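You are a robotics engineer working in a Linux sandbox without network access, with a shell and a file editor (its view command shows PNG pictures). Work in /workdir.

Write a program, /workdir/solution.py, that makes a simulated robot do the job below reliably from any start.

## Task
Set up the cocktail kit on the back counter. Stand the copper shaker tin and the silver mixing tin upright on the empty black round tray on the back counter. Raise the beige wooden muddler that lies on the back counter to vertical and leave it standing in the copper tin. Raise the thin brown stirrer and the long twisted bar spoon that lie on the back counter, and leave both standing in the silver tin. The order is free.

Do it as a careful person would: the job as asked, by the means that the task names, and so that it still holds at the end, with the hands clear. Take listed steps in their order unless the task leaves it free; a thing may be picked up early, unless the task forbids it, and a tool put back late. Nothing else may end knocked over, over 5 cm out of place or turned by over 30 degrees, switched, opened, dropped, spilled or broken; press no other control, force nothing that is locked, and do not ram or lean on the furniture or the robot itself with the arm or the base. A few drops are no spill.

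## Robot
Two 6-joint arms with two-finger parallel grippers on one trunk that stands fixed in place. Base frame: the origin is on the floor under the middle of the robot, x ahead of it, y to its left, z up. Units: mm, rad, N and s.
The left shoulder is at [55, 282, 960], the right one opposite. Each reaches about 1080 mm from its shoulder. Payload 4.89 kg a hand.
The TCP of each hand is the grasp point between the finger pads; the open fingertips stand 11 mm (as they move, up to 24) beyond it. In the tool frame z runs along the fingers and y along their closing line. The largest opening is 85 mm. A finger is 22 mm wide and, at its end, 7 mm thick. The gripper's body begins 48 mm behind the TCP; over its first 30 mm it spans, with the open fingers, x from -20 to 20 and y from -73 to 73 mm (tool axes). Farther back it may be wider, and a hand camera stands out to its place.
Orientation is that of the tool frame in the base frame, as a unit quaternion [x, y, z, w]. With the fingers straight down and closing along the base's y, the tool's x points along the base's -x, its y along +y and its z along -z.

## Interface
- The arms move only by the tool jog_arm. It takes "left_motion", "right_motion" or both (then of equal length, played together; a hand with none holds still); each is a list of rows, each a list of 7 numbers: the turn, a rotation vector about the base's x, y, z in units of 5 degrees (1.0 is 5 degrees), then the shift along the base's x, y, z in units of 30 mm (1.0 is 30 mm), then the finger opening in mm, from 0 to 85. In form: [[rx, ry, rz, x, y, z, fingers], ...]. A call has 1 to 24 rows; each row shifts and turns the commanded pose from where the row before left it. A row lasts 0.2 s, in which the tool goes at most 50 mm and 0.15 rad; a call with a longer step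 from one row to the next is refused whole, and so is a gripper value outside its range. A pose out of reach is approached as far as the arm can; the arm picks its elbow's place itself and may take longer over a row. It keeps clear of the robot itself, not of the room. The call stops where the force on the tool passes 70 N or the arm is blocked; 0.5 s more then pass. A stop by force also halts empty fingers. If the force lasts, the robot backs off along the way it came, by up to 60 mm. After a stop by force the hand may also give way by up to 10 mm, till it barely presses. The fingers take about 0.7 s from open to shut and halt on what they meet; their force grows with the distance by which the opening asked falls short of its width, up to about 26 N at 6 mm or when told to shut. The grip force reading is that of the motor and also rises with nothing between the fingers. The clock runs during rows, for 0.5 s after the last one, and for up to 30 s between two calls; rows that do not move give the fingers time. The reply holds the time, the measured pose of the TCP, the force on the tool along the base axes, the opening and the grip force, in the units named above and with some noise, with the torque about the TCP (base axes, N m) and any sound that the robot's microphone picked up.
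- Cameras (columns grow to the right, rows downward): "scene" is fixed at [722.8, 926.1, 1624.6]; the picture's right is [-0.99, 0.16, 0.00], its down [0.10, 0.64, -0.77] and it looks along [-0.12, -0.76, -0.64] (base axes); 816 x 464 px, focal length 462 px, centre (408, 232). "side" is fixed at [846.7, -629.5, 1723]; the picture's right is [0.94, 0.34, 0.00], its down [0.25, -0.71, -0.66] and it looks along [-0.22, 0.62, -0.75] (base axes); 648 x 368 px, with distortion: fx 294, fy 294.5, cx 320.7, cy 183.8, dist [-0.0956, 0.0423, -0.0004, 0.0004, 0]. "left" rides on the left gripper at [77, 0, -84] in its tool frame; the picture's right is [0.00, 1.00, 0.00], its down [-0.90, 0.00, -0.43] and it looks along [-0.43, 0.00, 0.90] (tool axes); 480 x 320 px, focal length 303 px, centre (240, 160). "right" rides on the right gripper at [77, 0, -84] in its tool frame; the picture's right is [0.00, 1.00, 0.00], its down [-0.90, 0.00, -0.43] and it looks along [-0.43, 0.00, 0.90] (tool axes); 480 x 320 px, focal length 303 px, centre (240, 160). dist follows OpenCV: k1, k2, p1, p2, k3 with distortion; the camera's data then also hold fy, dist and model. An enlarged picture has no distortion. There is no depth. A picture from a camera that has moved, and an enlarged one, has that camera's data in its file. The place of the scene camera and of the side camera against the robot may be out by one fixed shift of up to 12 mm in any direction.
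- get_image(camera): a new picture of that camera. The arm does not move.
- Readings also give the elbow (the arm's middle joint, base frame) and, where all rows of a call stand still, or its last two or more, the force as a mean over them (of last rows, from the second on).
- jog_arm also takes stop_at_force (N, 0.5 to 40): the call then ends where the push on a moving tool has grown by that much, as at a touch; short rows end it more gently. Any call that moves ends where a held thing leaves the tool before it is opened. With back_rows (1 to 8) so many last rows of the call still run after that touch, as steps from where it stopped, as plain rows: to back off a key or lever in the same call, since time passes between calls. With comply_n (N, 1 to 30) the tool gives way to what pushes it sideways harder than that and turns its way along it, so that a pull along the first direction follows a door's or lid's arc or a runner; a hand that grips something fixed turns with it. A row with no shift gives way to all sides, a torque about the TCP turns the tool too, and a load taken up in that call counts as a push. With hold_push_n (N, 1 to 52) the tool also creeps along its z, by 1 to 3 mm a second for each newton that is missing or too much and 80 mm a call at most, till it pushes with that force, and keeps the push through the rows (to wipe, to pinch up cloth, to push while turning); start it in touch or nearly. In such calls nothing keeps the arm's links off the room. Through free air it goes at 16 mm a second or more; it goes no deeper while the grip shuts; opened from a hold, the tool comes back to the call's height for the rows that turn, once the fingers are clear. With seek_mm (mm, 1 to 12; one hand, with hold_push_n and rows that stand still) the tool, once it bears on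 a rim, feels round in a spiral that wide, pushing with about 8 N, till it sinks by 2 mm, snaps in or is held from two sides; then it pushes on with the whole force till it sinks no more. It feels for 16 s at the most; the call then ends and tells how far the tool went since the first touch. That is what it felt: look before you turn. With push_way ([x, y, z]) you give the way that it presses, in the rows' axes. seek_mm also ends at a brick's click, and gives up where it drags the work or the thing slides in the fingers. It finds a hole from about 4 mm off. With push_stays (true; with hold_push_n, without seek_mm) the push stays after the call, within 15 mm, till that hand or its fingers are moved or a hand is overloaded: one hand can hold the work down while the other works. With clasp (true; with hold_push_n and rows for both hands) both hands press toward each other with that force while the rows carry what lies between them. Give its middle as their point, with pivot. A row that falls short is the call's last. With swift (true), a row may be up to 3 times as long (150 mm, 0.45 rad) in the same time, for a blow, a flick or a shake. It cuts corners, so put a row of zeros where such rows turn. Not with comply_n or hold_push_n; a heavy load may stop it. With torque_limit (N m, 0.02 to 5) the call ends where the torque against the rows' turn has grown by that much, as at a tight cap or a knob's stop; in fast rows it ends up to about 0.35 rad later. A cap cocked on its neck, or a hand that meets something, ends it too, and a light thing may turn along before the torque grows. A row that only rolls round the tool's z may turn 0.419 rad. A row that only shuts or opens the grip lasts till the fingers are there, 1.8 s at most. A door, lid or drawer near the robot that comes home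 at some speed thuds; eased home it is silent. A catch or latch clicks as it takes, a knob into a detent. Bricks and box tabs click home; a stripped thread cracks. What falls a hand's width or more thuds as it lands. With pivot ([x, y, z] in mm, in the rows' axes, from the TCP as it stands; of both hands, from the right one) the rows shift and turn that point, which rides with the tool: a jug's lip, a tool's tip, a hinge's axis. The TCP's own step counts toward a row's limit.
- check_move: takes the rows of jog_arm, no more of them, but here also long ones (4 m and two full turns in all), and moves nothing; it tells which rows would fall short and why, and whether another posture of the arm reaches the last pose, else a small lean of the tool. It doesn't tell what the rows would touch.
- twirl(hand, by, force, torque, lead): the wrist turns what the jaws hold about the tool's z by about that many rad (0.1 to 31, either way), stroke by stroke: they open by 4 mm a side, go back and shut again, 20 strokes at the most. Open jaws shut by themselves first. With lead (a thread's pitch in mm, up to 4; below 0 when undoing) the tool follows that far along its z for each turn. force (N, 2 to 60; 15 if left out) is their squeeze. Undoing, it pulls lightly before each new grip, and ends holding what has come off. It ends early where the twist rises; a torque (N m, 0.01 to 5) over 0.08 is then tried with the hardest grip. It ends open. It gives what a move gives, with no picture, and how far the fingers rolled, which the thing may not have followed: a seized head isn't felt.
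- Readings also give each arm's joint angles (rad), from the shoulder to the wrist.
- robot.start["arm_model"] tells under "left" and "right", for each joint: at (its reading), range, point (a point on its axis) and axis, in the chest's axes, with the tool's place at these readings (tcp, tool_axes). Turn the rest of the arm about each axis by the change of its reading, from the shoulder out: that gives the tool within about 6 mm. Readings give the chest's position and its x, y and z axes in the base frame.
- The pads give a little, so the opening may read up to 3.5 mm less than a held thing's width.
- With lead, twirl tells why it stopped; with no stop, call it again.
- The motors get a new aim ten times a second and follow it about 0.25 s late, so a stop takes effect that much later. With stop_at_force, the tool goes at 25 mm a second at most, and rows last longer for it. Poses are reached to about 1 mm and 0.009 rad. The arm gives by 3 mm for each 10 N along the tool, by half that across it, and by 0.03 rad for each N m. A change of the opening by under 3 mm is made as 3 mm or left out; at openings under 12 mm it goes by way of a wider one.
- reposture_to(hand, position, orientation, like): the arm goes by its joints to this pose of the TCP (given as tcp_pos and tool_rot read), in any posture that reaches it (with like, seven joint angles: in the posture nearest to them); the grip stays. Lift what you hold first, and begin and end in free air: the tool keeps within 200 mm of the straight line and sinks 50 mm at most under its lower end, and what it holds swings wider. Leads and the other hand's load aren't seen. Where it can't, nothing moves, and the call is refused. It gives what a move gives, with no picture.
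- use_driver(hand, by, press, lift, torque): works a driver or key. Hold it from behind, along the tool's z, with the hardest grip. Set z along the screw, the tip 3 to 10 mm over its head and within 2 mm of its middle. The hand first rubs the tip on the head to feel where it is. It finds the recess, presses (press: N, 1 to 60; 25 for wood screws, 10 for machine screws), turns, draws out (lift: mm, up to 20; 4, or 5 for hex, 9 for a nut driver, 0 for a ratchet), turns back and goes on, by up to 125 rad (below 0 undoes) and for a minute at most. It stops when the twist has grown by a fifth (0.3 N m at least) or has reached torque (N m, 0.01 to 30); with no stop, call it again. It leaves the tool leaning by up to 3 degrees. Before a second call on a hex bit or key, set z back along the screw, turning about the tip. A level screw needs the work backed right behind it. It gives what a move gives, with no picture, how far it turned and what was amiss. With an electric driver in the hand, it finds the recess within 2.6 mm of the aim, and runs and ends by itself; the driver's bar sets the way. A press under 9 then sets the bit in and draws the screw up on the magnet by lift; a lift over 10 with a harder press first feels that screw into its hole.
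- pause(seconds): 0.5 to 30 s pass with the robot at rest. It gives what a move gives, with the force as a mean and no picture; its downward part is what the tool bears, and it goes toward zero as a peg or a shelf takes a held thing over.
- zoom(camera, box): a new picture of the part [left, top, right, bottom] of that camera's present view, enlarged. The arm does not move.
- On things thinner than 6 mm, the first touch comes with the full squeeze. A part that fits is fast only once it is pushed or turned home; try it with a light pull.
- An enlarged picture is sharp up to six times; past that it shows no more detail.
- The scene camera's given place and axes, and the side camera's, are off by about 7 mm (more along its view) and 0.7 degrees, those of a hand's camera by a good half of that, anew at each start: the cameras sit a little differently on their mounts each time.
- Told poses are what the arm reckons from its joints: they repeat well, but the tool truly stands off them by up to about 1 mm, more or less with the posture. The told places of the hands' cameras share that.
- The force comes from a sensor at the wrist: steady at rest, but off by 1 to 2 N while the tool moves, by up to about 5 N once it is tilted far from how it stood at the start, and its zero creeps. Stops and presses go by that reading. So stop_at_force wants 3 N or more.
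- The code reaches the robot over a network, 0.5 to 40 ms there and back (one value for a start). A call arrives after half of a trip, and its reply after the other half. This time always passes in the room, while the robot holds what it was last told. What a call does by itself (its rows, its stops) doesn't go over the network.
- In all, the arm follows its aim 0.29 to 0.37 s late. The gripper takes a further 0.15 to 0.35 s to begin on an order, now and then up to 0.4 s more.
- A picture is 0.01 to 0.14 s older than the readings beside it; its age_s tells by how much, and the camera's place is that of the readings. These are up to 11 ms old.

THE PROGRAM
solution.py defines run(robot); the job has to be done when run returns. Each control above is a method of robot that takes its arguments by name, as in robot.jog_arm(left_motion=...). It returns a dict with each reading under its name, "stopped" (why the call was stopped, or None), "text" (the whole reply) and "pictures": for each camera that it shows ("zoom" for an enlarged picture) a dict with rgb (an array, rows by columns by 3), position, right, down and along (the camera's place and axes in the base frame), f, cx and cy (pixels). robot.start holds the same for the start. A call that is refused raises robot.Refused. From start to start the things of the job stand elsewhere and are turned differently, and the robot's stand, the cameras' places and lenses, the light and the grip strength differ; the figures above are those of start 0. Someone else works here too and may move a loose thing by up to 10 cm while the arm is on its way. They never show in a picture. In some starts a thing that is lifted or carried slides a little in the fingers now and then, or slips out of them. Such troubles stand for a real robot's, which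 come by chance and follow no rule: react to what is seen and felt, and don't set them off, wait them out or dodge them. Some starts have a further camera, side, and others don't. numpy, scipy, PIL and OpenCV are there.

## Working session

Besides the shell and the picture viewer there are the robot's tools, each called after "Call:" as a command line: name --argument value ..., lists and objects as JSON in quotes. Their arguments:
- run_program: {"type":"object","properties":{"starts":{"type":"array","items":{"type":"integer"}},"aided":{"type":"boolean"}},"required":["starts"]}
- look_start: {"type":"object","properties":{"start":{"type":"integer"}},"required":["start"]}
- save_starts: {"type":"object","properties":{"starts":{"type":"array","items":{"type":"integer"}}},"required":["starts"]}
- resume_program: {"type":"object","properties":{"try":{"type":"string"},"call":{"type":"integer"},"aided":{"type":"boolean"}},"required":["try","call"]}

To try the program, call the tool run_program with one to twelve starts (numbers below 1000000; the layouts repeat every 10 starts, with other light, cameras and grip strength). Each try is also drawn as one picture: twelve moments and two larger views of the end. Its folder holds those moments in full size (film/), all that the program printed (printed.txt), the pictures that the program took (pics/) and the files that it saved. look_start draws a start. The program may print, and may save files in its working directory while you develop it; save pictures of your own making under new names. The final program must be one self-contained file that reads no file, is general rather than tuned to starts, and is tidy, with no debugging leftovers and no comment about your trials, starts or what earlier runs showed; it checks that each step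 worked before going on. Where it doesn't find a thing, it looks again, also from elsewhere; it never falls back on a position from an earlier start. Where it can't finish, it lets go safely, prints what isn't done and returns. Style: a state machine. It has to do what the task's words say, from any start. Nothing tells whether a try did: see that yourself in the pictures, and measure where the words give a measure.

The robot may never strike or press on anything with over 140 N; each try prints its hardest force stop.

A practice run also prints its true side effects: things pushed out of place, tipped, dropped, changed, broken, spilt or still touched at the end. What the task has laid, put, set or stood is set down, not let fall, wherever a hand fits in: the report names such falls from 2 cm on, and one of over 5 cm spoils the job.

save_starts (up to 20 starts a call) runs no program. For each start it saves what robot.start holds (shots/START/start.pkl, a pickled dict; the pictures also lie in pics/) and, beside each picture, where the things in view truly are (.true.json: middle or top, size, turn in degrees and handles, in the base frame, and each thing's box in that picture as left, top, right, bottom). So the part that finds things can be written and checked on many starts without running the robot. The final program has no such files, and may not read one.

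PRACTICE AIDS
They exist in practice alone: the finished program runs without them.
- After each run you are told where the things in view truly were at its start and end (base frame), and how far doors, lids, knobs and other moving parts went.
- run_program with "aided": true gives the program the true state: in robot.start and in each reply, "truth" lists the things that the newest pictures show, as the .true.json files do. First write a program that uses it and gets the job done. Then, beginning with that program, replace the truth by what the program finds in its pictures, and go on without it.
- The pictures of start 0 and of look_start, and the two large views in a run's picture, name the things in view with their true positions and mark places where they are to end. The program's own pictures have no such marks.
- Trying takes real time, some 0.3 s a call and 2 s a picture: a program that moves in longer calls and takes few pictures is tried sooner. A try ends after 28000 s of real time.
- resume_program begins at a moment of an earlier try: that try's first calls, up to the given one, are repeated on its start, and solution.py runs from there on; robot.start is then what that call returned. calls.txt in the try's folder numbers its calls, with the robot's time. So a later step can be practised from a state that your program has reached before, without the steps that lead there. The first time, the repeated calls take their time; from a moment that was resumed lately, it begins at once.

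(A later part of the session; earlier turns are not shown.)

```bash
cd /workdir && cat src/core.py src/plan.py
```

```text
import copy
import math
from collections import Counter
from contextlib import contextmanager
from dataclasses import dataclass, field
from enum import Enum, auto

import cv2
import numpy as np
from scipy import ndimage
from scipy.spatial.distance import cdist
from scipy.spatial.transform import Rotation

UP = np.array([0.0, 0.0, 1.0])
CIRCLE = np.array([[math.cos(a), math.sin(a), 0.0] for a in np.linspace(0, math.tau, 49)])

# The room, in mm. Depths are counted from the counter's front edge, which is measured.
COUNTER_Z = 900.0
GLASS_DEPTH, GLASS_TOP = 332.0, 1125.0
SHELF_DEPTH, SHELF_UNDERSIDE = 298.0, 1290.0
STACK_TOP = 1260.0
PLATE_FRONT, PLATE_TOP = 180.0, 815.0    # of the plate that the arms stand on

TRAY_RADIUS, TRAY_FLAT, TRAY_RIM, TRAY_FLOOR = 163.0, 138.0, 27.0, 5.0
TIN_FLOOR = 3.0

# The hand cameras: their place in the tool frame, and the angle between their view and the fingers.
CAMERA_PLACE, CAMERA_TILT = np.array([77.0, 0.0, -84.0]), 0.444

# The fingers: their widest opening, and the gap below which they hold nothing.
OPEN, EMPTY_GAP = 85.0, 1.5


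# ---------------------------------------------------------------- geometry

def unit(v):
    v = np.asarray(v, float)
    return v / np.maximum(np.linalg.norm(v, axis=-1, keepdims=True), 1e-9)


def level(angle):
    """The horizontal unit vector at this azimuth."""
    return np.array([math.cos(angle), math.sin(angle), 0.0])


def azimuth(v):
    return math.atan2(v[1], v[0])


def turn(axis, angle):
    return Rotation.from_rotvec(unit(axis) * angle).as_matrix()


def frame(z, x):
    """The rotation whose z axis is z and whose x axis is nearest to x."""
    z = unit(z)
    x = unit(np.asarray(x, float) - z * np.dot(x, z))
    return np.stack([x, np.cross(z, x), z], axis=1)


def pointing(heading, pitch):
    """The tool pointing along heading and pitch below level, its camera on the under side."""
    h = level(heading)
    return frame(h * math.cos(pitch) - UP * math.sin(pitch), -h * math.sin(pitch) - UP * math.cos(pitch))


@dataclass
class Pose:
    p: np.ndarray
    R: np.ndarray

    def shifted(self, by):
        return Pose(self.p + by, self.R)

    def to_base(self, local):
        return self.p + np.asarray(local) @ self.R.T

    def to_local(self, point):
        return (np.asarray(point) - self.p) @ self.R


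def overlooking(x, y, heading=0.0):
    """A pose high over the counter from which the hand's camera sees its whole depth."""
    return Pose(np.array([x, y, COUNTER_Z + 340]), pointing(heading, 1.36))


def watching(target, heading, distance, height):
    """The pose whose camera looks at target along heading, from this distance and this height over it."""
    R = pointing(heading, math.atan2(height, distance) + CAMERA_TILT - 0.16)
    return Pose(target - distance * level(heading) + height * UP - R @ CAMERA_PLACE, R)


def fingertip(gap):
    """How far the fingertips stand beyond the TCP at this opening."""
    return math.sqrt(57.15 ** 2 - (gap / 2 - 5.5) ** 2) - 32.9


def chain(a, b, radius, spacing=None):
    """Spheres (x, y, z, radius) in a row from a to b."""
    n = 2 + int(np.linalg.norm(np.subtract(b, a)) / (spacing or max(radius, 12.0)))
    return np.c_[np.linspace(a, b, n), np.full(n, radius)]


def finger_spheres(gap):
    """Both fingers with their linkages as spheres in the tool frame."""
    tip, half = fingertip(gap), gap / 2
    parts = [chain([x, half + 3.5, tip - 4], [x, half + 3.5, tip - 32], 4.5, 10) for x in (-6.5, 6.5)]
    parts += [chain([x, half + 7.7, tip - 45], [x, 13, -72], 8.5, 20) for x in (-11.5, 11.5)]
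    parts += [[[0, half + 8, tip - 18, 7]], chain([0, half + 11, tip - 33], [0, 53 + 0.1 * gap, -62 - 0.28 * gap], 11, 22)]
    finger = np.vstack(parts)
    return np.vstack([finger, finger * [1, -1, 1, 1]])


def hand_spheres(gap):
    """The fingers, gripper body and camera as spheres in the tool frame."""
    return np.vstack([finger_spheres(gap), chain([0, 0, -116], [0, 0, -260], 41, 30),
                      chain([80, -10, -93], [80, 10, -93], 22), chain([0, -20, -69], [0, 20, -69], 21),
                      [[52, 0, -108, 14], [-43, 0, -86, 19], [-43, 0, -106, 19]]])


# ---------------------------------------------------------------- the arms

class Kinematics:
    """One arm, elbow up. The left arm is solved as the mirror image of the right one."""

    FOREARM = 9    # so many of the links' spheres, the first ones, are the forearm

    def __init__(self, side, start):
        model = start["arm_model"][side]
        point, lateral = np.array(model["point"]), np.array(model["axis"][1])

        def span(a, b):
            return float(np.linalg.norm(np.cross(b - a, lateral)))

        self.mirror = np.array([1.0, -1.0 if side == "left" else 1.0, 1.0])
        self.base = (point[0] + start["chest position"]) * self.mirror
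        self.upper, self.fore = span(point[1], point[3]), span(point[3], point[4])
        self.offset = abs(float((point[5] - point[0]) @ lateral))
        self.wrist = abs(float((point[6] - point[5]) @ model["axis"][5]))
        self.tool = abs(float((model["tcp"] - point[5]) @ model["axis"][6]))
        self.limits = np.delete(np.array(model["range"]), 2, axis=0)
        self.limits[2, 0] = 0.35
        self.limits[4] = 0.55, math.pi - 0.6

    def solve(self, p, R):
        """Joint angles, their least margin to a limit, and the links as spheres, for many poses."""
        p, x, z = p * self.mirror - self.base, R[:, :, 0] * self.mirror, R[:, :, 2] * self.mirror
        centre = p - self.tool * z
        reach = np.maximum(np.hypot(centre[:, 0], centre[:, 1]), self.offset + 1)
        pan = np.arctan2(centre[:, 1], centre[:, 0]) - np.arcsin(self.offset / reach)
        out = np.stack([np.cos(pan), np.sin(pan), 0 * pan], axis=1)
        lateral = np.cross(UP, out)
        link = unit(np.cross(z, lateral))
        wrist = centre - self.wrist * link - self.offset * lateral
        r, h = (wrist * out).sum(1), wrist[:, 2]
        bend = np.arccos(np.clip((r * r + h * h - self.upper ** 2 - self.fore ** 2)
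                                 / (2 * self.upper * self.fore), -1, 1))
        lift = np.arctan2(r, h) - np.arctan2(self.fore * np.sin(bend), self.upper + self.fore * np.cos(bend))
        dip = (np.arctan2(-link[:, 2], (link * out).sum(1)) + 1.5 * math.pi) % math.tau - 1.5 * math.pi
        swing = np.arccos(np.clip((z * lateral).sum(1), -1, 1))
        roll = np.arctan2((np.cross(-link, x) * z).sum(1), -(link * x).sum(1))
        q = np.stack([pan, lift, bend, lift + bend - dip, swing, roll], axis=1)
        margin = np.minimum(q - self.limits[:, 0], self.limits[:, 1] - q).min(1)

        elbow = self.upper * (np.sin(lift)[:, None] * out + np.cos(lift)[:, None] * UP)
        links = [(elbow, wrist, 48, self.FOREARM), (elbow - 10 * lateral, elbow + 150 * lateral, 62, 4),
                 (wrist - 20 * lateral, wrist + self.offset * lateral, 46, 5),
                 (centre - (self.wrist + 22) * link, centre, 44, 4),
                 (0.3 * elbow + 138 * lateral, elbow + 138 * lateral, 58, 6)]
        centres = np.concatenate([np.linspace(a, b, n, axis=1) for a, b, _, n in links], axis=1)
        radii = np.concatenate([np.full(n, float(radius)) for _, _, radius, n in links])
        return q, margin, (centres + self.base) * self.mirror, radii

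    def orientation(self, q):
        """The tool's rotation for many sets of joint angles."""
        angles = np.stack([q[:, 0], q[:, 1] + q[:, 2] - q[:, 3], math.pi / 2 - q[:, 4]], axis=1)
        R = Rotation.from_euler("ZYX", angles) * Rotation.from_euler("Z", -q[:, 5])
        return self.mirror[:, None] * (R.as_matrix() * [-1, 1, -1]) * self.mirror


# ---------------------------------------------------------------- the things

@dataclass(frozen=True)
class TinShape:
    height: float
    foot: float      # radius at the base
    mouth: float     # radius at the rim
    spot: tuple      # where it is to stand, from the middle of the tray

    @property
    def taper(self):
        return (self.mouth - self.foot) / self.height

    def radius(self, height):
        return self.foot + self.taper * height


@dataclass(frozen=True)
class StickShape:
    stations: tuple    # distances from the working end ...
    widths: tuple      # ... and the half width at each
    radius: float      # of the shaft; wider parts of a thin stick are flat
    overhang: float    # how far from its upper end it is gripped
    tin: str

    @property
    def length(self):
        return self.stations[-1]

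    @property
    def thin(self):
        return self.radius < 5


TINS = {"copper tin": TinShape(169.0, 30.5, 44.0, (-44.0, -52.0)),
        "silver tin": TinShape(149.0, 34.5, 44.5, (44.0, 52.0))}
STICKS = {"stirrer": StickShape((0, 4, 11, 18, 23, 171), (3, 8.5, 11, 8.5, 2, 2), 2.0, 12.0, "silver tin"),
          "muddler": StickShape((0, 15, 40, 110, 195, 205), (14, 14, 10.8, 9.5, 12, 9), 12.0, 15.0, "copper tin"),
          "bar spoon": StickShape((0, 12, 30, 42, 266, 280, 290), (4, 11, 11, 2.7, 2.7, 7, 4), 2.7, 95.0,
                                  "silver tin")}


@dataclass
class Body:
    """A tin or a stick: the segment from its base or working end (foot) to its other end (head)."""
    name: str
    foot: np.ndarray
    head: np.ndarray

    @property
    def axis(self):
        return unit(self.head - self.foot)

    @property
    def middle(self):
        return (self.foot + self.head) / 2

    @property
    def radii(self):
        if self.name in TINS:
            return TINS[self.name].foot, TINS[self.name].mouth
        return (max(STICKS[self.name].radius + 2, 6.0),) * 2

    @property
    def standing(self):
        return self.axis[2] > 0.7

    def moved(self, transform):
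        return Body(self.name, transform(self.foot), transform(self.head))

    def distance(self, points):
        """The distance of points from a stick, or from the wall of a tin."""
        d = points - self.foot
        along, length = d @ self.axis, np.linalg.norm(self.head - self.foot)
        across = np.linalg.norm(d - along[..., None] * self.axis, axis=-1) - np.interp(along, [0, length], self.radii)
        return outside(np.abs(across) if self.name in TINS else across, np.maximum(-along, along - length))

    def spheres(self):
        thin, thick = self.radii
        spheres = chain(self.foot + self.axis * thin, self.head - self.axis * thick * 0.6, thick, 20.0)
        spheres[:, 3] = np.linspace(thin + 0.1 * (thick - thin), thick, len(spheres))
        return spheres


# ---------------------------------------------------------------- planning

def outside(*excesses):
    """The signed distance from a box, given the excess over each of its bounds."""
    e = np.stack(np.broadcast_arrays(*excesses))
    return np.linalg.norm(np.maximum(e, 0), axis=0) + np.minimum(e.max(0), 0)


@dataclass
class Room:
    """What is known of the counter and of what is on it."""
    front: float = 480.0
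    tray: np.ndarray = None
    bodies: dict = field(default_factory=dict)

    def floor(self, places):
        """The height of what a thing would stand on at these places (x, y)."""
        if self.tray is None:
            return np.full(len(places), COUNTER_Z)
        return COUNTER_Z + TRAY_FLOOR * (np.linalg.norm(places - self.tray, axis=1) < TRAY_FLAT)

    def places(self, step, near=None, within=0.0):
        """A grid of places (x, y) on the free part of the counter, or those of them near a point."""
        right_end = -600.0 if self.tray is None else self.tray[1] - TRAY_RADIUS
        places = grid((self.front + 5, self.front + GLASS_DEPTH - 10, step), (right_end, 800, step))
        return places if near is None else places[np.linalg.norm(places - near[:2], axis=1) < within]

    def others(self, *names):
        return [body for name, body in self.bodies.items() if name not in names]

    def distance(self, points, skip=()):
        """The distance of points from the furniture and from the things not named in skip."""
        x, y, z = np.moveaxis(points, -1, 0)
        depth = x - self.front
        found = [outside(GLASS_DEPTH - depth, z - GLASS_TOP), outside(SHELF_DEPTH - depth, SHELF_UNDERSIDE - z),
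                 outside(x - PLATE_FRONT, z - PLATE_TOP)]
        if "counter" not in skip:
            found.append(outside(-40 - depth, z - COUNTER_Z))
        if self.tray is not None:
            found.append(outside(-depth, y - self.tray[1] + TRAY_RADIUS + 15, z - STACK_TOP))
            if "tray" not in skip:
                found.append(outside(np.hypot(x - self.tray[0], y - self.tray[1]) - TRAY_RADIUS,
                                     z - COUNTER_Z - TRAY_RIM))
        return np.min(found + [body.distance(points) for body in self.others(*skip)], axis=0)


def glide(a, b):
    """Poses on the straight way from a to b, as arrays of positions and rotations."""
    spin = Rotation.from_matrix(b.R @ a.R.T).as_rotvec()
    t = np.linspace(0, 1, 2 + int(np.linalg.norm(b.p - a.p) / 8 + np.linalg.norm(spin) / 0.04))[:, None]
    return a.p + t * (b.p - a.p), Rotation.from_rotvec(t * spin).as_matrix() @ a.R


def stay(pose):
    """The path that is only this pose."""
    return pose.p[None], pose.R[None]


class Failed(Exception):
    """A step did not work out."""


@contextmanager
def if_possible():
    """Reports a failed step and goes on."""
    try:
        yield
    except Failed as failure:
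        print(f"Left out: {failure}")


def choose(options, clearance, least, enough, purpose):
    """Of the (drawback, option) pairs, the option that best trades its drawback against its clearance."""
    best, best_merit = None, -math.inf
    for drawback, option in sorted(options, key=lambda pair: pair[0]):
        if enough - drawback <= best_merit:
            break
        free = min(clearance(option), enough)
        if free >= least and free - drawback > best_merit:
            best, best_merit = option, free - drawback
    if best is None:
        raise Failed(f"there is no room {purpose}")
    return best


class Link:
    """The connection to the robot, with its newest readings."""

    def __init__(self, robot):
        self.robot = robot
        self.readings = dict(robot.start)

    def jog(self, side, rows, **options):
        try:
            reply = self.robot.jog_arm(**{f"{side}_motion": rows}, **options)
        except self.robot.Refused as refusal:
            raise Failed(f"a move was refused: {refusal}") from None
        self.readings.update(reply)
        return reply["stopped"]

    def picture(self, camera):
        return self.robot.get_image(camera=camera)["pictures"][camera]


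class Arm:
    """Plans and makes the moves of one arm, looks with its camera, and knows what its hand holds."""

    def __init__(self, side, link, room):
        self.side, self.link, self.room = side, link, room
        self.kinematics = Kinematics(side, link.robot.start)
        self.other = None
        self.opening = OPEN
        self.held = None              # a Body in the tool frame
        self.least_gap = EMPTY_GAP    # below this the fingers have lost it
        self.camera_error = camera_error(View(link.robot.start["pictures"][side]), self.pose, self.gap)

    @property
    def pose(self):
        readings = self.link.readings
        return Pose(np.array(readings[f"{self.side}_tcp_pos"], float),
                    Rotation.from_quat(readings[f"{self.side}_tool_rot"]).as_matrix())

    @property
    def gap(self):
        return self.link.readings[f"{self.side}_finger_gap"]

    @property
    def holding(self):
        return self.held is not None and self.gap > self.least_gap

    @property
    def home(self):
        """A pose that overlooks this arm's end of the counter and is out of the other arm's way."""
        return overlooking(self.room.front - 20, 460.0 if self.side == "left" else -260.0)

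    def view(self, picture):
        """A picture of this hand's camera, with the fingers and the other arm masked out."""
        hand, fingers = self.pose, finger_spheres(self.gap)
        (centres,), radii = self.other.spheres(stay(self.other.pose), self.other.gap)
        blockers = np.vstack([np.c_[hand.to_base(fingers[:, :3]), fingers[:, 3] + 2.5], np.c_[centres, radii + 3]])
        return View({**picture, "position": picture["position"] + hand.R @ self.camera_error}, blockers)

    def look(self):
        return self.view(self.link.picture(self.side))

    def spheres(self, path, opening, held=None):
        """The spheres of the links, then those of the hand and of what it holds, at each pose of a path."""
        p, R = path
        _, _, links, radii = self.kinematics.solve(p, R)
        local = hand_spheres(opening) if held is None else np.vstack([hand_spheres(opening), held.spheres()])
        hand = p[:, None] + np.einsum("nij,sj->nsi", R, local[:, :3])
        return np.concatenate([links, hand], axis=1), np.r_[radii, local[:, 3]]

    def clearance(self, path, opening, held=None, skip=(), beside=None):
        """The free room at each pose of a path, with the other hand at beside; below zero past a joint's limit."""
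        q, margin, _, link_radii = self.kinematics.solve(*path)
        centres, radii = self.spheres(path, opening, held)
        (theirs,), their_radii = self.other.spheres(stay(beside or self.other.pose), OPEN, self.other.held)
        apart = (cdist(centres.reshape(-1, 3), theirs) - their_radii).min(1).reshape(centres.shape[:2])
        hand, forearm = centres[:, len(link_radii):, None], centres[:, None, :Kinematics.FOREARM]
        folded = np.linalg.norm(hand - forearm, axis=-1).min(2) - link_radii[0] - radii[len(link_radii):]
        jump = np.r_[0, np.abs(np.diff(q, axis=0)).max(1)] > 0.5
        return np.min([(np.minimum(self.room.distance(centres, skip), apart - 25) - radii).min(1),
                       2 * (folded.min(1) - 22), 1000 * (margin - 0.01 - jump * math.pi)], axis=0)

    def route(self, goal, room_wanted):
        """A short, low way to goal that keeps clear of everything, and keeps what is held over the counter."""
        start = self.pose
        q = np.vstack([self.kinematics.solve(*stay(end))[0] for end in (start, goal)])
        free_start, free_goal = (self.clearance(stay(end), self.opening, self.held)[0] for end in (start, goal))
        if free_goal < 0:
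            raise Failed(f"the {self.side} arm has no room at {goal.p.round()}")

        def path_through(vias):
            knots = np.array([np.r_[start.p, 0], *vias, np.r_[goal.p, 1]])
            weight = np.r_[1, 1, 1, 200 * np.abs(q[1] - q[0])[3:].max()]
            s = np.r_[0, np.cumsum(np.linalg.norm(np.diff(knots, axis=0) * weight, axis=1) + 1e-6)]
            at = np.linspace(0, s[-1], 2 + int(s[-1] / 14))
            points = np.stack([np.interp(at, s, column) for column in knots.T], axis=1)
            return (points[:, :3], self.kinematics.orientation(q[0] + points[:, 3:] * (q[1] - q[0]))), at

        def cost(vias):
            path, at = path_through(vias)
            needed = np.minimum(room_wanted, np.minimum(max(free_start, -20) + at / 8, free_goal + at[::-1] / 8) - 2)
            lack = max(float((needed - self.clearance(path, self.opening, self.held))[1:].max()), 0)
            risk = 0.0
            if self.held is not None:
                x, _, z = (path[0] + path[1] @ self.held.middle).T
                inside = np.minimum(self.room.front + 100, np.minimum(x[0] + at / 4, x[-1] + at[::-1] / 4))
                risk = max((inside - x).max() - 5, 0) + max(z.max() - max(z[0], z[-1]) - 5, 0)
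            return at[-1] + 60 * lack + 5 * risk, lack, risk

        random = np.random.default_rng(1)
        best, (best_cost, lack, risk) = [], cost([])
        for trial in range(400):
            if lack == 0 and (trial >= 150 or not best and risk == 0):
                break
            spread = np.array([90.0, 90.0, 90.0 * (trial % 2), 0.3])
            if best and trial % 3:
                vias = best + random.normal(size=(2, 4)) * spread * 0.25
            else:
                t = np.sort(random.random(2))[:, None]
                vias = np.c_[start.p + t * (goal.p - start.p), t] + random.normal(size=(2, 4)) * spread
            vias[:, 3] = np.sort(np.clip(vias[:, 3], 0, 1))
            if (new := cost(vias))[0] < best_cost:
                best, (best_cost, lack, risk) = list(vias), new
        if lack > 0.6 * room_wanted:
            raise Failed(f"the {self.side} arm finds no clear way to {goal.p.round()}")
        return path_through(best)[0]

    def rows(self, path, speed):
        """The rows that follow a path at speed (mm a row); faster moves ease in and out."""
        here = self.pose
        p, R = np.vstack([here.p, path[0][1:]]), Rotation.from_matrix(np.concatenate([here.R[None], path[1][1:]]))
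        spins = (R[1:] * R[:-1].inv()).as_rotvec()
        effort = np.maximum(np.linalg.norm(np.diff(p, axis=0), axis=1) / speed,
                            np.linalg.norm(spins, axis=1) / min(0.13, speed / 250))
        s = np.r_[0, np.cumsum(effort + 1e-9)]
        pace = np.ones(math.ceil(s[-1]))
        if speed > 10 and s[-1] > 2:
            pace = np.r_[1 / 3, 2 / 3, pace[2:], 2 / 3, 1 / 3]
        index = np.interp(np.r_[0, np.cumsum(pace)] / pace.sum() * s[-1], s, np.arange(len(s)))
        i = np.minimum(index.astype(int), len(s) - 2)
        part = (index - i)[:, None]
        points = p[i] + part * (p[i + 1] - p[i])
        turns = Rotation.from_rotvec(part * spins[i]) * R[i]
        steps = np.c_[np.degrees((turns[1:] * turns[:-1].inv()).as_rotvec()) / 5, np.diff(points, axis=0) / 30]
        return [[*map(float, step), self.opening] for step in steps]

    def follow(self, path, speed, **options):
        """Moves along a path; gives the reason if the move was stopped."""
        rows, stopped = self.rows(path, speed), None
        size = math.ceil(len(rows) / math.ceil(len(rows) / 24))
        for first in range(0, len(rows), size):
            stopped = self.link.jog(self.side, rows[first:first + size], **options)
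            if self.held is not None and not self.holding:
                raise Failed(f"the {self.held.name} slipped out of the fingers")
            if stopped:
                break
        return stopped

    def reach(self, goal, path, speed):
        stopped = self.follow(path, speed)
        if stopped or np.linalg.norm(self.pose.p - goal.p) > 8:
            raise Failed(f"the {self.side} arm did not get to {goal.p.round()}: {stopped}")

    def slide(self, shift, speed=15.0):
        """Goes straight by shift."""
        goal = self.pose.shifted(shift)
        self.reach(goal, glide(self.pose, goal), speed)

    def travel(self, goal, speed=40.0, room_wanted=25.0):
        """Goes to goal around whatever is in the way, unless it is there already."""
        if len(glide(self.pose, goal)[0]) > 2 or np.linalg.norm(self.pose.p - goal.p) > 1.5 \
                or abs(self.gap - self.opening) > 4 and self.held is None:
            self.reach(goal, self.route(goal, room_wanted), speed)

    def feel(self, shift, slowly):
        """Goes straight by shift, creeping over its last part, until something is touched; tells whether it was."""
        end = self.pose.shifted(shift)
        if np.linalg.norm(shift) > slowly + 1:
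            if self.follow(glide(self.pose, end.shifted(-slowly * unit(shift))), 8.0, stop_at_force=4.5):
                return True
        return slowly > 0 and bool(self.follow(glide(self.pose, end), 1.2, stop_at_force=3.0))

    def fingers(self, opening):
        self.opening = float(opening)
        self.link.jog(self.side, [[0.0] * 6 + [self.opening]] * 3)
```

```bash
cd /workdir && sed -n 228,320p src/job.py; cat src/devtail.py
```

```text
                for yaw in (0, 0.12, -0.12):
                    R = pointing(azimuth(self.body.axis) + way + yaw, math.radians(pitch))
                    yield drawback + 25 * abs(yaw), Pose(point - R[:, 2] * fingertip(self.opening), R)

        def clearance(grip):
            return self.free(grip, 90 * UP, skip=("counter", "tray"))

        return choose(options(), clearance, 5, 15, f"to grip the {self.name}"), UP

    def has_moved(self, body):
        along = (body.foot - self.body.foot) @ self.body.axis
        across = np.cross(self.body.axis, UP) @ (body.foot - self.body.foot
                                                 + body.axis * ((self.grip.p - body.foot) @ body.axis))
        spare = np.linalg.norm((self.body.head - self.grip.p)[:2])
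        return abs(along) > 12 + spare / 5 or abs(across) > 6 + self.girth / 25

    def grasp(self):
        arm = self.arm
        touched = arm.feel(self.grip.p - 3 * UP - arm.pose.p, slowly=10)
        if arm.pose.p[2] - self.grip.p[2] > 7:
            raise Failed(f"the fingers met something before they were around the {self.name}")
        if self.girth < 10:
            for opening in (18, 14, 10, 6):
                arm.fingers(opening)
        elif touched:
            arm.slide((fingertip(self.girth) - fingertip(self.opening)) * UP)
        arm.fingers(0)
        lying = self.body.moved(arm.pose.to_local)
        axis, reach = unit(lying.axis * [1, 0, 1]), -lying.foot @ lying.axis
        foot = (lying.foot + reach * lying.axis) * [1, 0, 1] - reach * axis
        self.take(max(self.girth - 8, EMPTY_GAP), self.girth + 8,
                  Body(self.name, foot, foot + axis * np.linalg.norm(lying.head - lying.foot)))

    def lift(self):
        """Lifts the held thing, after drawing it out from between its neighbours if need be."""
        arm, along = self.arm, unit(self.body.axis * [1, 1, 0])
        on_the_tray = np.linalg.norm(self.body.middle[:2] - self.room.tray) < TRAY_RADIUS
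        skip = ("counter", "tray") if on_the_tray else ("counter",)

        def clearance(shift):
            drawn = arm.pose.shifted(shift)
            free = arm.clearance(glide(arm.pose, drawn), self.opening, arm.held, skip)
            return self.free(drawn, 45 * UP, arm.held, skip) if free.min() > min(free[0], 4) - 2 else -math.inf

        options = [(weight * abs(distance), distance * way) for distance in range(-200, 201, 20)
                   for way, weight in ((along, 0.05), (np.cross(UP, along), 0.15))]
        shift = choose(options, clearance, -math.inf, 4, f"to lift the {self.name}")
        if shift.any():
            arm.slide(3 * UP)
            arm.slide(shift, 8)
        arm.slide(45 * UP, 10)

    def choose_goal(self, places, headings):
        """The hand's pose that lays the held thing on one of the places, the earlier the better."""
        held, options = self.arm.held, []
        slope = TINS[self.name].taper if self.name in TINS else 0.0
        for rank, place in enumerate(places):
            for heading in headings:
                R = carrying(held, level(heading) + slope * UP, -UP)
                foot = np.r_[place, COUNTER_Z + (held.radii[0] if slope else self.girth / 2)]
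                options.append((0.5 * rank, Pose(foot - (R @ (held.middle - held.foot)) * [1, 1, 0] - R @ held.foot, R)))
        self.goal = choose(options, lambda goal: self.free(goal, 50 * UP, held, ("counter",)), 10, 50,
                           f"to lay the {self.name} down")
        self.arm.travel(self.goal.shifted(45 * UP), 25, room_wanted=15)

    def free_places(self):
        """Places along the middle of the counter that the left arm reaches well, the nearest first."""
        places = grid((self.room.front + 110, self.room.front + 171, 30), (self.room.tray[1] + 280, 600, 30))
        return places[np.argsort(np.linalg.norm(places - self.arm.pose.p[:2], axis=1))]

    def carry(self):
        self.lift()
        elsewhere = [place for place in self.free_places() if np.linalg.norm(place - self.body.middle[:2]) > 70]
        self.choose_goal(elsewhere, (-2.3, -1.9, -2.7) if self.name in TINS else (1.7, -1.7))

    def set_down(self):
        if not self.arm.feel(self.goal.p - 8 * UP - self.arm.pose.p, slowly=18):
            raise Failed(f"the counter was not felt under the {self.name}")
        self.way_out = UP
        self.let_go()

    def put_down(self):
        LayAside.choose_goal(self, self.free_places(), (1.7, -1.7, 1.3, -1.3))
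        LayAside.set_down(self)

    def check(self):
        self.withdraw(self.last_look + 15)
        self.look_again()


class RakeOut(LayAside):
    """Pulls a stick that lies too near the glasses for a grip towards the front, with the tips of both fingers."""



# ---- DEV ONLY
import pickle, time, traceback
_LOG = open('log.txt', 'w'); _DATA = []
def _log(*a): print(*a, file=_LOG, flush=True)
def _b(b): return None if b is None else f"{b.name[:3]} {b.foot.round().astype(int).tolist()}->{b.head.round().astype(int).tolist()}"
_jog = Link.jog
def jog(self, side, rows, **o):
    s = _jog(self, side, rows, **o); r = self.readings
    _log('  %.1f' % r['clock'], side[0], len(rows), 'feel' if o else '', r[side + '_tcp_pos'], 'F', r[side + '_force'], 'gap', r[side + '_finger_gap'], (s or '')[:90], r.get('sound') or '', 'HEARD ' + r['text'][r['text'].find('ound'):][:120] if 'ound' in r['text'] else '')
    return s
Link.jog = jog
_view = Arm.view
def view(self, picture):
    j = _JOB[0]
    _DATA.append(dict(state=_JOB[1], cam=self.side, pic=picture, err=self.camera_error, cur=j.errand and j.errand.name, front=self.room.front, tray=self.room.tray,
                      bodies={n: (b.foot, b.head) for n, b in self.room.bodies.items()}, held={a.side: (a.held.name, a.held.foot, a.held.head) for a in (self, self.other) if a.held},
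                      readings={k: v for k, v in self.link.readings.items() if k.startswith(('left_', 'right_', 'clock'))}))
    _log('  pic', len(_DATA) - 1, self.side)
    return _view(self, picture)
Arm.view = view
def _wrap(name):
    f = globals()[name]
    def g(*a, **k):
        t = time.time(); r = f(*a, **k)
        if isinstance(r, Sighting): _log('     ', name, '%.2f/%.1f' % (r.score, r.seen), _b(r.body), '%.1fs' % (time.time() - t))
        else: _log('     ', name, _b(r) if isinstance(r, Body) else r)
        return r
    globals()[name] = g
for _n in ('find_front', 'find_tray', 'find_standing_tin', 'find_fallen_tin', 'find_held_tin', 'find_lying_stick', 'find_held_stick', 'find_stick_in_tin', 'find_stick_on_counter', 'find_again'): _wrap(_n)
_JOB = [None, None]
def _state(s):
    f = getattr(Job, s.name.lower())
    def g(self):
        _JOB[:] = self, s.name
        _log('==', s.name, self.errand and (type(self.errand).__name__, self.errand.name, self.errand.arm.side))
        try: return f(self)
        except Failed as e: _log('FAILED', e); raise
    setattr(Job, s.name.lower(), g)
for _s in State: _state(_s)
def run(robot):
    try: Job(robot).run()
    finally: pickle.dump(_DATA, open('data.pkl', 'wb'))
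```

```bash
cd /workdir && cat src/vision.py
```

```text
# ---------------------------------------------------------------- pictures

# The scores from which a thing counts as seen.
TRAY_SEEN, TIN_SEEN, TIN_SEEN_PLAINLY, TIN_SEEN_CLOSE = 0.3, 0.3, 0.4, 0.24
STICK_SEEN, STICK_SEEN_CLOSE, STICK_SEEN_HELD = 0.42, 0.18, 0.35
STICK_SEEN_STANDING = {"stirrer": 0.33, "muddler": 0.46, "bar spoon": 0.58}


def blur(image, sigma):
    return cv2.GaussianBlur(image, (0, 0), sigma)


class View:
    """A picture with its camera. Spheres (x, y, z, radius) that stand in the way are masked out."""

    def __init__(self, picture, blockers=()):
        self.eye = np.array(picture["position"], float)
        self.axes = np.array([picture["right"], picture["down"], picture["along"]], float)
        self.focal, self.centre = picture["f"], np.array([picture["cx"], picture["cy"]]) - 0.5
        red, green, blue = np.moveaxis(np.log(picture["rgb"].astype(np.float32) + 10), -1, 0)
        self.light, self.redness = (red + 2 * green + blue) / 4, red - green
        self.warmth = red - blue - np.float32(np.percentile(red - blue, 25))
        self.clear = np.ones(self.light.shape, np.float32)
        self.cache = {}
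        for *centre, radius in blockers:
            depth = (centre - self.eye) @ self.axes[2]
            if depth > max(radius, 0.4 * np.linalg.norm(centre - self.eye)):
                cv2.circle(self.clear, tuple(map(int, self.project(np.array(centre)))),
                           int(self.focal * radius / depth), 0, -1)

    def project(self, points):
        local = (points - self.eye) @ self.axes.T
        return self.centre + self.focal * local[..., :2] / np.maximum(local[..., 2:], 1.0)

    def pixel_size(self, points):
        """The size in mm of a pixel at these points."""
        return float(np.median(np.linalg.norm(points - self.eye, axis=-1))) / self.focal

    def without(self, bodies, front=None):
        """This view with the bodies masked out and, given the counter's front, all but the free counter top."""
        view = copy.copy(self)
        view.clear, view.cache = self.clear.copy(), {}
        for body in bodies:
            ring = CIRCLE @ frame(body.axis, (0.6, 0.7, 0.4)).T
            ends = (body.foot - 4 * body.axis, body.head + 4 * body.axis)
            outline = np.vstack([end + ring * (radius + 5) for end, radius in zip(ends, body.radii)])
            outline = outline[(outline - self.eye) @ self.axes[2] > 10]
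            if len(outline) > 2:
                cv2.fillConvexPoly(view.clear, cv2.convexHull(self.project(outline).astype(np.int32)), 0)
        if front is not None:
            pixels = np.moveaxis(np.indices(self.clear.shape)[::-1], 0, -1)
            rays = (pixels - self.centre) / self.focal @ self.axes[:2] + self.axes[2]
            depth = self.eye[0] + rays[..., 0] * (COUNTER_Z - self.eye[2]) / np.minimum(rays[..., 2], -1e-3) - front
            view.clear[(depth < 5) | (depth > GLASS_DEPTH)] = 0
        return view

    def sample(self, image, points):
        """The image where these points show, zero outside."""
        flat = self.project(points).reshape(-1, 2).astype(np.float32)
        padded = np.resize(flat, (-(-len(flat) // 1024), 1024, 2))
        values = cv2.remap(image, padded, None, cv2.INTER_LINEAR)
        return values.reshape(-1, *image.shape[2:])[:len(flat)].reshape(*points.shape[:-1], *image.shape[2:])

    def edges(self, sigma):
        """Per pixel: the direction of the edge as a doubled angle, as long as it is plain (0 to 1), and the mask."""
        if not self.cache.keys() >= {0}:
            tensor = 0
            for channel in (blur(self.light, 0.7), 0.5 * blur(self.warmth, 1.0)):
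                gy, gx = np.gradient(channel)
                tensor = tensor + blur(np.dstack([gy * gy - gx * gx, -2 * gx * gy, gx * gx + gy * gy]), 0.7)
            strength = np.sqrt(tensor[..., 2:]) + 1e-6
            field_ = tensor[..., :2] / strength / (strength + 2 * np.percentile(strength, 30) + 0.01)
            self.cache[0] = np.dstack([field_ * self.clear[..., None], self.clear]).astype(np.float32)
        if sigma not in self.cache:
            self.cache[sigma] = blur(self.cache[0], sigma)
        return self.cache[sigma]

    def support(self, curves, spread):
        """For each piece of the curves: how well an edge runs along it within spread mm, and if it is in view."""
        dx, dy = np.moveaxis(unit(np.diff(self.project(curves), axis=-2)), -1, 0)
        sigma = round(spread / self.pixel_size(curves[..., 0, :]))
        cos, sin, clear = np.moveaxis(self.sample(self.edges(sigma), (curves[..., 1:, :] + curves[..., :-1, :]) / 2),
                                      -1, 0)
        return cos * (dx * dx - dy * dy) + sin * 2 * dx * dy, clear

    def mark(self, name, pixel):
        """What sets a stick off from its surroundings (by about 1), the mask, and the width of the blur in mm."""
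        sigma = max(0.8, round((3.6 if name == "bar spoon" else 1.6) / pixel) / 2)
        if (name, sigma) not in self.cache:
            if name == "bar spoon":
                image = np.sqrt(np.maximum(cv2.cornerMinEigenVal(self.light, 3, 3), 0)) / 0.08
            elif name == "stirrer":
                image = (self.redness + 0.4 * self.warmth) / 0.12
            else:
                image = (np.minimum(self.warmth, 0.45) + 0.5 * self.light) / 0.35
            self.cache[name, sigma] = np.dstack([blur(image, sigma), self.clear])
        return self.cache[name, sigma], sigma * pixel


@dataclass
class Sighting:
    body: Body
    score: float
    seen: float = 1.0    # the part of it that was in view


def grid(*ranges):
    return np.stack(np.meshgrid(*[np.arange(*r) for r in ranges], indexing="ij"), -1).reshape(-1, len(ranges))


def peaks(candidates, scores, apart, count):
    """The best candidates that lie apart from each other."""
    scores, found = scores.copy(), []
    for _ in range(count):
        found.append(candidates[scores.argmax()])
        scores[(np.abs(candidates - found[-1]) < apart).all(1)] = -np.inf
    return found


def climb(score, start, steps, rounds):
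    """Raises score, which takes rows of parameters, from start by a search on ever finer grids."""
    best, steps = np.array(start, float), np.array(steps, float)
    span = 2 if len(best) <= 3 else 1
    moves = grid(*[(-span, span + 1)] * len(best))
    moves = moves[np.argsort(np.abs(moves).sum(1), kind="stable")]
    for _ in range(rounds):
        for _ in range(6):
            scores = score(best + moves * steps)
            move = moves[scores.argmax()]
            best += move * steps
            if np.abs(move).max() < span:
                break
        steps /= 2
    return best, float(scores.max())


# ---------------------------------------------------------------- finding the counter, the tray and the tins

def camera_error(view, hand, gap):
    """How far a hand's camera sits from its told place (tool axes), by the light side faces of the fingers."""
    tip, inner, outer, length = fingertip(gap), gap / 2 + 1.8, gap / 2 + 7.1, 35.0
    along, across = np.linspace(tip - length + 3, tip - 3, 6), np.linspace(inner + 1.2, outer - 1.2, 3)
    border = [[11, y, z, 0, way, 0] for y, way in ((inner, 1), (outer, -1)) for z in along]
    border += [[11, y, z, 0, 0, way] for z, way in ((tip - length, 1.6), (tip, -1.6)) for y in across]
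    points, inward = np.hsplit(np.vstack([border, np.array(border) * [1, -1, 1, 1, -1, 1]]), 2)
    light = np.dstack([blur(view.light, 0.8), np.ones_like(view.light)])

    def contrast(shifts, inset=0.5):
        on, off = (view.sample(light, hand.to_base(points + way * inset * inward - shifts[:, None])) for way in (1, -1))
        return np.where(off[..., 1] > 0.99, np.tanh((on - off)[..., 0] / 0.4), 0.7).mean(1)

    shifts = grid((-12, 12.5), (-10, 10.5), (-12, 16.5))
    error, score = climb(contrast, shifts[contrast(shifts, 0.9).argmax()], (0.5, 0.5, 0.5), 3)
    return error if score > 0.7 else np.zeros(3)


def mean_support(views, curves, spread):
    """The mean support of each curve in the views; a curve that is hardly in view gets little."""
    support, clear = np.sum([view.support(curves, spread) for view in views], axis=(0, -1))
    return support / (clear + 10)


def find_front(views):
    """The x of the counter's front edge: the farthest long straight line before the bare top."""
    xs = np.arange(380.0, 760.0)
    lines = np.stack(np.broadcast_arrays(xs[:, None], np.arange(-500.0, 700.0, 15.0), COUNTER_Z), axis=-1)
    plain = xs[mean_support(views, lines, 0) > 0.36]
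    return float(plain.max()) if len(plain) else None


def find_tray(views, room):
    """The middle (x, y) of the tray, near where it was if it was seen before; trays of glasses look cluttered."""
    def rim(p, spread=0):
        return mean_support(views, np.c_[p, np.full(len(p), COUNTER_Z + TRAY_RIM)][:, None] + TRAY_RADIUS * CIRCLE,
                            spread)

    def clutter(p):
        floor = np.r_[p, COUNTER_Z] + np.vstack([radius * CIRCLE for radius in (30, 60, 90, 115)])
        edges = np.vstack([view.sample(view.edges(0), floor) for view in views])
        return np.hypot(edges[:, 0], edges[:, 1]).sum() / (edges[:, 2].sum() + 1)

    places = room.places(6, room.tray, 130)
    fits = [climb(rim, place, (3, 3), 3) for place in peaks(places, rim(places, 2.5), 40, 5)]
    if room.tray is None:
        fits = [(place, support) for place, support in fits if clutter(place) < 0.33]
    place, support = max(fits, key=lambda fit: fit[1], default=(None, 0.0))
    return place if support > TRAY_SEEN else None


def tin_support(views, shape, feet, axes, spread, pieces=48):
    """How well the edges in the views follow the outline of a tin at each place, and its highlights if it lies."""
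    total = seen = 0
    lying = axes[:, 2:] < 0.6
    for view in views:
        rise = ((view.eye - feet) * axes).sum(1, keepdims=True)
        out = view.eye - feet - rise * axes
        girth = shape.radius(rise)
        graze = np.arccos(np.clip(girth / (np.linalg.norm(out, axis=1, keepdims=True) + 1e-6), -1, 1))
        out = unit(out)
        side = np.cross(axes, out)

        def wall(angle, height):
            return (feet[:, None] + height[..., None] * axes[:, None]
                    + (shape.radius(height) * np.cos(angle))[..., None] * out[:, None]
                    + (shape.radius(height) * np.sin(angle))[..., None] * side[:, None])

        sweep, run = np.linspace(-1, 1, pieces + 1)[None], np.linspace(0, shape.height, pieces // 3 + 1)[None]
        curves = [(wall(sweep * np.where(rise > shape.height, math.pi, graze), run[:, -1:]), 1.0),
                  (wall(sweep[:, ::4] * np.where(rise < 0, math.pi, graze), run[:, :1]), graze / 2),
                  (wall(graze, run), graze > 0), (wall(-graze, run), graze > 0)]
        if lying.any():
            curves += [(wall(part * graze, run), 0.5 * lying * (graze > 0)) for part in (-0.45, -0.15, 0.15, 0.45)]
        for curve, weight in curves:
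            support, clear = view.support(curve, spread)
            total, seen = total + (support * weight).sum(1), seen + (clear * weight).sum(1)
    return total / (seen + 0.5 * pieces)


def best_tin(views, name, placing, candidates, steps):
    """The best sighting of a tin near the candidates, which placing turns into feet and axes."""
    shape = TINS[name]

    def score(p, spread=0, pieces=48):
        return tin_support(views, shape, *placing(p), spread, pieces)

    def coloured(tin):
        points = np.linspace(tin.foot, tin.head, 12)[:, None] + 15 * CIRCLE[::8]
        warmth, clear = np.sum([view.sample(np.dstack([view.warmth * view.clear, view.clear]), points)
                                for view in views], axis=(0, 1, 2))
        return warmth > 0.42 * clear if name == "copper tin" else warmth < 0.52 * clear

    steps = np.array(steps, float)
    batches = np.array_split(candidates, len(candidates) // 9000 + 1)
    rough = np.concatenate([score(batch, steps[0], 24) for batch in batches])
    found = [Sighting(None, 0.0)]
    for start in peaks(candidates, rough, 7 * steps, 6):
        fit, support = climb(score, climb(lambda p: score(p, steps[0] / 2), start, steps, 1)[0], steps / 2, 3)
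        (foot,), (axis,) = placing(fit[None])
        tin = Body(name, foot, foot + axis * shape.height)
        if coloured(tin):
            found.append(Sighting(tin, support))
    return max(found, key=lambda sighting: sighting.score)


def find_standing_tin(views, name, room, places):
    def placing(p):
        return np.c_[p, room.floor(p)], np.tile(UP, (len(p), 1))

    return best_tin(views, name, placing, places, (2.5, 2.5))


def find_fallen_tin(views, name, room, places, yaws):
    """A tin that lies on its side, perhaps with one end on the tray's rim."""
    shape = TINS[name]

    def placing(p):
        x, y, yaw, tilt, lift = p.T
        slope = shape.taper + np.clip(tilt, -0.2, 0.2)
        axes = np.c_[np.cos(yaw) * np.cos(slope), np.sin(yaw) * np.cos(slope), np.sin(slope)]
        half = axes[:, 2] * shape.height / 2
        z = np.maximum(shape.foot * np.cos(slope) + half, shape.mouth * np.cos(slope) - half) + np.clip(lift, 0, 12)
        return np.c_[x, y, COUNTER_Z + z] - axes * shape.height / 2, axes

    attitudes = np.array([(yaw, 0, 2) for yaw in yaws])
    candidates = np.c_[np.repeat(places, len(attitudes), axis=0), np.tile(attitudes, (len(places), 1))]
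    return best_tin(views, name, placing, candidates, (5, 5, 0.06, 0.06, 3))


def find_tin(views, name, room):
    """The tin, standing or fallen, anywhere on the counter apart from the other one; None if it isn't seen."""
    def vacant(places):
        for other in room.others(name):
            places = places[np.linalg.norm(places - other.middle[:2], axis=1) > 65]
        return places

    standing = find_standing_tin(views, name, room, vacant(room.places(6)))
    if standing.score < TIN_SEEN_PLAINLY:
        fallen = find_fallen_tin([view.without([], room.front) for view in views], name, room,
                                 vacant(room.places(12)), np.arange(0, math.tau, 0.175))
        if fallen.score > TIN_SEEN_PLAINLY:
            return fallen.body
    return standing.body if standing.score > TIN_SEEN else None


def find_again(view, body, room):
    """A tin or a lying stick, at or near the place where it was last seen."""
    name = body.name
    view = view.without(room.others(name), room.front if name in STICKS and STICKS[name].thin else None)
    if name in STICKS:
        least, sighting = STICK_SEEN_CLOSE, trace(view, body, 30)
    elif body.standing:
        least, sighting = TIN_SEEN, find_standing_tin([view], name, room, room.places(5, body.middle, 130))
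    else:
        least, sighting = TIN_SEEN_CLOSE, find_fallen_tin([view], name, room, room.places(5, body.middle, 20),
                                                          azimuth(body.axis) + np.linspace(-0.2, 0.2, 5))
    if sighting.score < least:
        raise Failed(f"the {name} is not seen where it should be")
    return sighting.body


def find_held_tin(view, tin, hand):
    """Where a tin that was gripped at this place has got to; it can slide and swing between the pads."""
    local, pivot = tin.moved(hand.to_local), np.array([0.0, 0.0, 12.0])
    tangent = unit(np.cross(local.axis, (0, 1, 0)))

    def placing(p):
        swing = Rotation.from_rotvec(p[:, 2:3] * [0, 1, 0] + p[:, 3:4] * tangent)
        feet = swing.apply(local.foot - pivot + p[:, :1] * local.axis + p[:, 1:2] * tangent) + pivot
        return hand.to_base(feet + p[:, 4:5] * [0, 1, 0]), swing.apply(local.axis) @ hand.R.T

    slips = grid((-36, 7, 3), (-18, 19, 3), (-0.5, 0.51, 0.05), (-0.1, 0.11, 0.1), (0, 1))
    return best_tin([view], tin.name, placing, slips, (1.5, 1.5, 0.025, 0.03, 1))


# ---------------------------------------------------------------- finding the sticks

def ridge(view, name, origins, axes, stations, shown=True):
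    """How plainly the shaft of a stick runs along each of these lines (up to 1)."""
    points = origins[:, None] + stations[:, None] * axes[:, None]
    across = np.cross(axes, unit(origins + stations.mean() * axes - view.eye))
    broadside, across = np.linalg.norm(across, axis=1), unit(across)[:, None]
    image, fuzz = view.mark(name, view.pixel_size(origins + stations.mean() * axes))
    core, beside = 0.5 * STICKS[name].radius, 1.2 * STICKS[name].radius + 3.5 * fuzz
    mark, clear = np.moveaxis([view.sample(image, points + offset * across)
                               for offset in (-core, core, -beside, beside)], -1, 0)
    clear = (clear.min(0) > 0.99) & shown
    plain = np.tanh(1.5 * np.maximum(mark[:2].mean(0) - mark[2:].max(0), 0))
    return (plain * clear).sum(1) / (clear.sum(1) + 0.1 * len(stations) / (broadside ** 2 + 1e-6))


def silhouette(view, name, strip):
    """For a strip of points along a stick: how surely each shows the stick (0 to 1), and if it is in view."""
    mark, clear = np.moveaxis(view.sample(view.mark(name, view.pixel_size(strip))[0], strip), -1, 0)
    flanks = clear > 0.99
    flanks[:, 7:-7] = False
    clear = (clear > 0.99) & (flanks.sum(1, keepdims=True) >= 4)

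    def against_flanks(values):
        return (values - np.ma.median(np.ma.array(values, mask=~flanks), axis=1).filled(0)[:, None]) * clear

    mark = against_flanks(mark)
    presence = 2 * mark / max(0.5, np.percentile(mark[:, 20:-20].max(1), 80)) - 0.5
    if name == "bar spoon":
        presence = np.maximum(presence, np.abs(against_flanks(view.sample(view.light, strip))) / 0.2 - 0.7)
    return np.clip(presence, 0, 1), clear


def trace(view, stick, slack, either_way=False):
    """Fits the silhouette of a lying stick near its supposed place, up to slack along it."""
    name, shape = stick.name, STICKS[stick.name]
    s, t = np.arange(-slack, shape.length + slack + 1.0), np.arange(-24.0, 25.0)
    widths = np.maximum(np.interp(np.arange(shape.length + 1), shape.stations, shape.widths),
                        min(shape.widths) + 0.4 * view.pixel_size(stick.middle))
    template = np.clip(widths[:, None] + 0.5 - np.abs(t[6:-6]), 0, 1).astype(np.float32)
    for _ in range(2):
        axis, step = stick.axis, unit(np.cross(UP, stick.axis))
        if not shape.thin:
            step = step / abs(step @ unit(np.cross(axis, stick.middle - view.eye)))
        presence, clear = silhouette(view, name, stick.foot + s[:, None, None] * axis + t[:, None] * step)
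        gain = ((presence - 0.5) * clear).astype(np.float32)
        fits = np.array([cv2.matchTemplate(gain, way.copy(), cv2.TM_CCORR)
                         for way in (template, template[::-1])[:1 + either_way]])
        fits -= 0.1 * np.abs(s[:fits.shape[1], None])
        flipped, first, shift = np.unravel_index(fits.argmax(), fits.shape)
        rows, placed = slice(first, first + len(template)), np.zeros_like(gain)
        placed[rows, shift:shift + template.shape[1]] = template[::-1] if flipped else template
        weight = presence * ndimage.maximum_filter1d(placed, 9, axis=1)
        mass = weight.sum(1)
        lean, offset = np.polyfit(s, weight @ t / np.maximum(mass, 1e-6), 1, w=np.minimum(mass, 3) + 1e-3)
        ends = [stick.foot + at * axis + (offset + lean * at) * step for at in s[rows][[0, -1]]]
        stick = Body(name, *(ends[::-1] if flipped else ends))
    filled = 2 * max(float(fits.max()), 0) / ((placed * clear).sum() + 1)
    plain = ridge(view, name, stick.foot[None], stick.axis[None], np.arange(25, shape.length - 5, 4))[0]
    return Sighting(stick, float(filled * plain), float(clear[rows, 18 + shift].mean()))


def find_lying_stick(view, name, room, places):
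    """The best sighting of a stick that lies across one of these places."""
    shape = STICKS[name]
    spots = np.c_[places, room.floor(places) + shape.radius]
    pixel = view.pixel_size(spots)
    mark, clear = np.moveaxis(view.mark(name, pixel)[0], -1, 0)
    strength = view.sample((mark - ndimage.grey_opening(mark, int(8 * shape.radius / pixel) + 5)) * clear, spots)
    spots = spots[np.argsort(-strength)[:1000 if shape.thin else 3000]][::1 if shape.thin else 3]
    yaws = np.arange(0, math.pi, math.pi / 36)
    lines = np.c_[np.repeat(spots, len(yaws), axis=0), np.tile(yaws, len(spots))]

    def score(p, reach):
        return ridge(view, name, p[:, :3], np.c_[np.cos(p[:, 3]), np.sin(p[:, 3]), np.zeros(len(p))],
                     np.linspace(-reach, reach, 9))

    found = []
    for line in peaks(lines, score(lines, 32), (60, 60, 60, 0.3), 4):
        line, _ = climb(lambda p: score(np.c_[p[:, :2], np.full(len(p), line[2]), p[:, 2]], 50), line[[0, 1, 3]],
                        (1, 1, 0.02), 2)
        middle = np.r_[line[:2], room.floor(line[None, :2]) + shape.radius]
        half = level(line[2]) * shape.length / 2
        rough = trace(view, Body(name, middle - half, middle + half), int(shape.length / 2), either_way=True)
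        found.append(trace(view, rough.body, 30, either_way=True))
    return max(found, key=lambda sighting: sighting.score * min(sighting.seen, 0.8))


def find_stick_on_counter(views, name, room):
    """The best sighting of a lying stick in the views, apart from the things found before."""
    front = room.front if STICKS[name].thin else None
    sightings = [find_lying_stick(view.without(room.others(name), front), name, room, room.places(2.5, view.eye, 520))
                 for view in views]
    return max([Sighting(None, 0.0)] + [sighting for sighting in sightings if sighting.seen > 0.55],
               key=lambda sighting: sighting.score * sighting.seen ** 2)


def find_held_stick(view, stick, hand):
    """Where a stick that was gripped at this place has got to; it can swing between the pads."""
    shape, hinge = STICKS[stick.name], hand.R[:, 1]
    reach = float((hand.p - stick.foot) @ stick.axis)
    stations = -np.arange(25, reach - 15, 4)
    widths = np.interp(reach + stations, shape.stations, shape.widths)[:, None]

    def lines(swings):
        axes = Rotation.from_rotvec(swings[:, :1] * hinge).apply(stick.axis)
        return stick.foot + stick.axis * reach + swings[:, 1:] * np.cross(hinge, axes), axes

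    def score(swings):
        pinches, axes = lines(swings)
        shaft = pinches[:, None] + stations[:, None] * axes[:, None]
        across = unit(np.cross(axes, pinches - view.eye))[:, None]
        support, clear = np.sum([view.support(shaft + way * widths * across, 0) for way in (-1, 1)], axis=(0, -1))
        return ((ridge(view, stick.name, pinches, axes, stations) + support / (clear + len(stations) / 2)) / 2
                - 0.15 * np.abs(swings[:, 0]))

    swings = grid((-0.9, 0.9, 0.012), (-14, 14.5))
    swing, plain = climb(score, swings[score(swings).argmax()], (0.005, 0.5), 2)
    (pinch,), (axis,) = lines(swing[None])
    return Sighting(Body(stick.name, pinch - axis * reach, pinch + axis * (shape.length - reach)), plain)


def find_stick_in_tin(view, name, tin):
    """The best sighting of a stick that stands in the tin, seen over its rim and through its mouth."""
    shape, vessel = STICKS[name], TINS[tin.name]
    stations = np.arange(shape.length - 135, shape.length - 4, 3.0)

    def lines(p):
        feet = tin.foot + np.c_[p[:, :2], np.full(len(p), TIN_FLOOR)]
        return feet, unit(tin.head + np.c_[p[:, 2:], np.zeros(len(p))] - feet)

    def score(p):
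        feet, axes = lines(p)
        points = feet[:, None] + stations[:, None] * axes[:, None]
        under = (tin.head[2] - points[..., 2:]) / (view.eye[2] - points[..., 2:])
        through = np.linalg.norm((points + under * (view.eye - points) - tin.head)[..., :2], axis=-1)
        shown = (under[..., 0] < 0) | (through < vessel.mouth - 5)
        inside = (np.hypot(*p[:, :2].T) < vessel.foot + 2) & (np.hypot(*p[:, 2:].T) < vessel.mouth + 2)
        return ridge(view, name, feet, axes, stations, shown) * inside

    feet = grid((-30, 31, 6), (-30, 31, 6))
    tops = np.vstack([(vessel.mouth - shape.radius) * CIRCLE[:, :2], grid((-24, 25, 12), (-24, 25, 12))])
    leans = np.c_[np.repeat(feet, len(tops), axis=0), np.tile(tops, (len(feet), 1))]
    lean, plain = max((climb(score, start, (2, 2, 1.5, 1.5), 2) for start in peaks(leans, score(leans), 15, 4)),
                      key=lambda fit: fit[1])
    (foot,), (axis,) = lines(lean[None])
    return Sighting(Body(name, foot, foot + axis * shape.length), plain)


def find_stick(views, name, room, tin=None):
    """The stick on the counter or, if it is seen better there, in the tin; None if it isn't seen."""
    lying = find_stick_on_counter(views, name, room)
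    margins = [(lying.score - STICK_SEEN, lying.body)]
    if tin is not None:
        standing = [find_stick_in_tin(view, name, tin) for view in views]
        margins += [(sighting.score - STICK_SEEN_STANDING[name], sighting.body) for sighting in standing]
    margin, stick = max(margins, key=lambda pair: pair[0])
    return stick if margin > 0 else None
```

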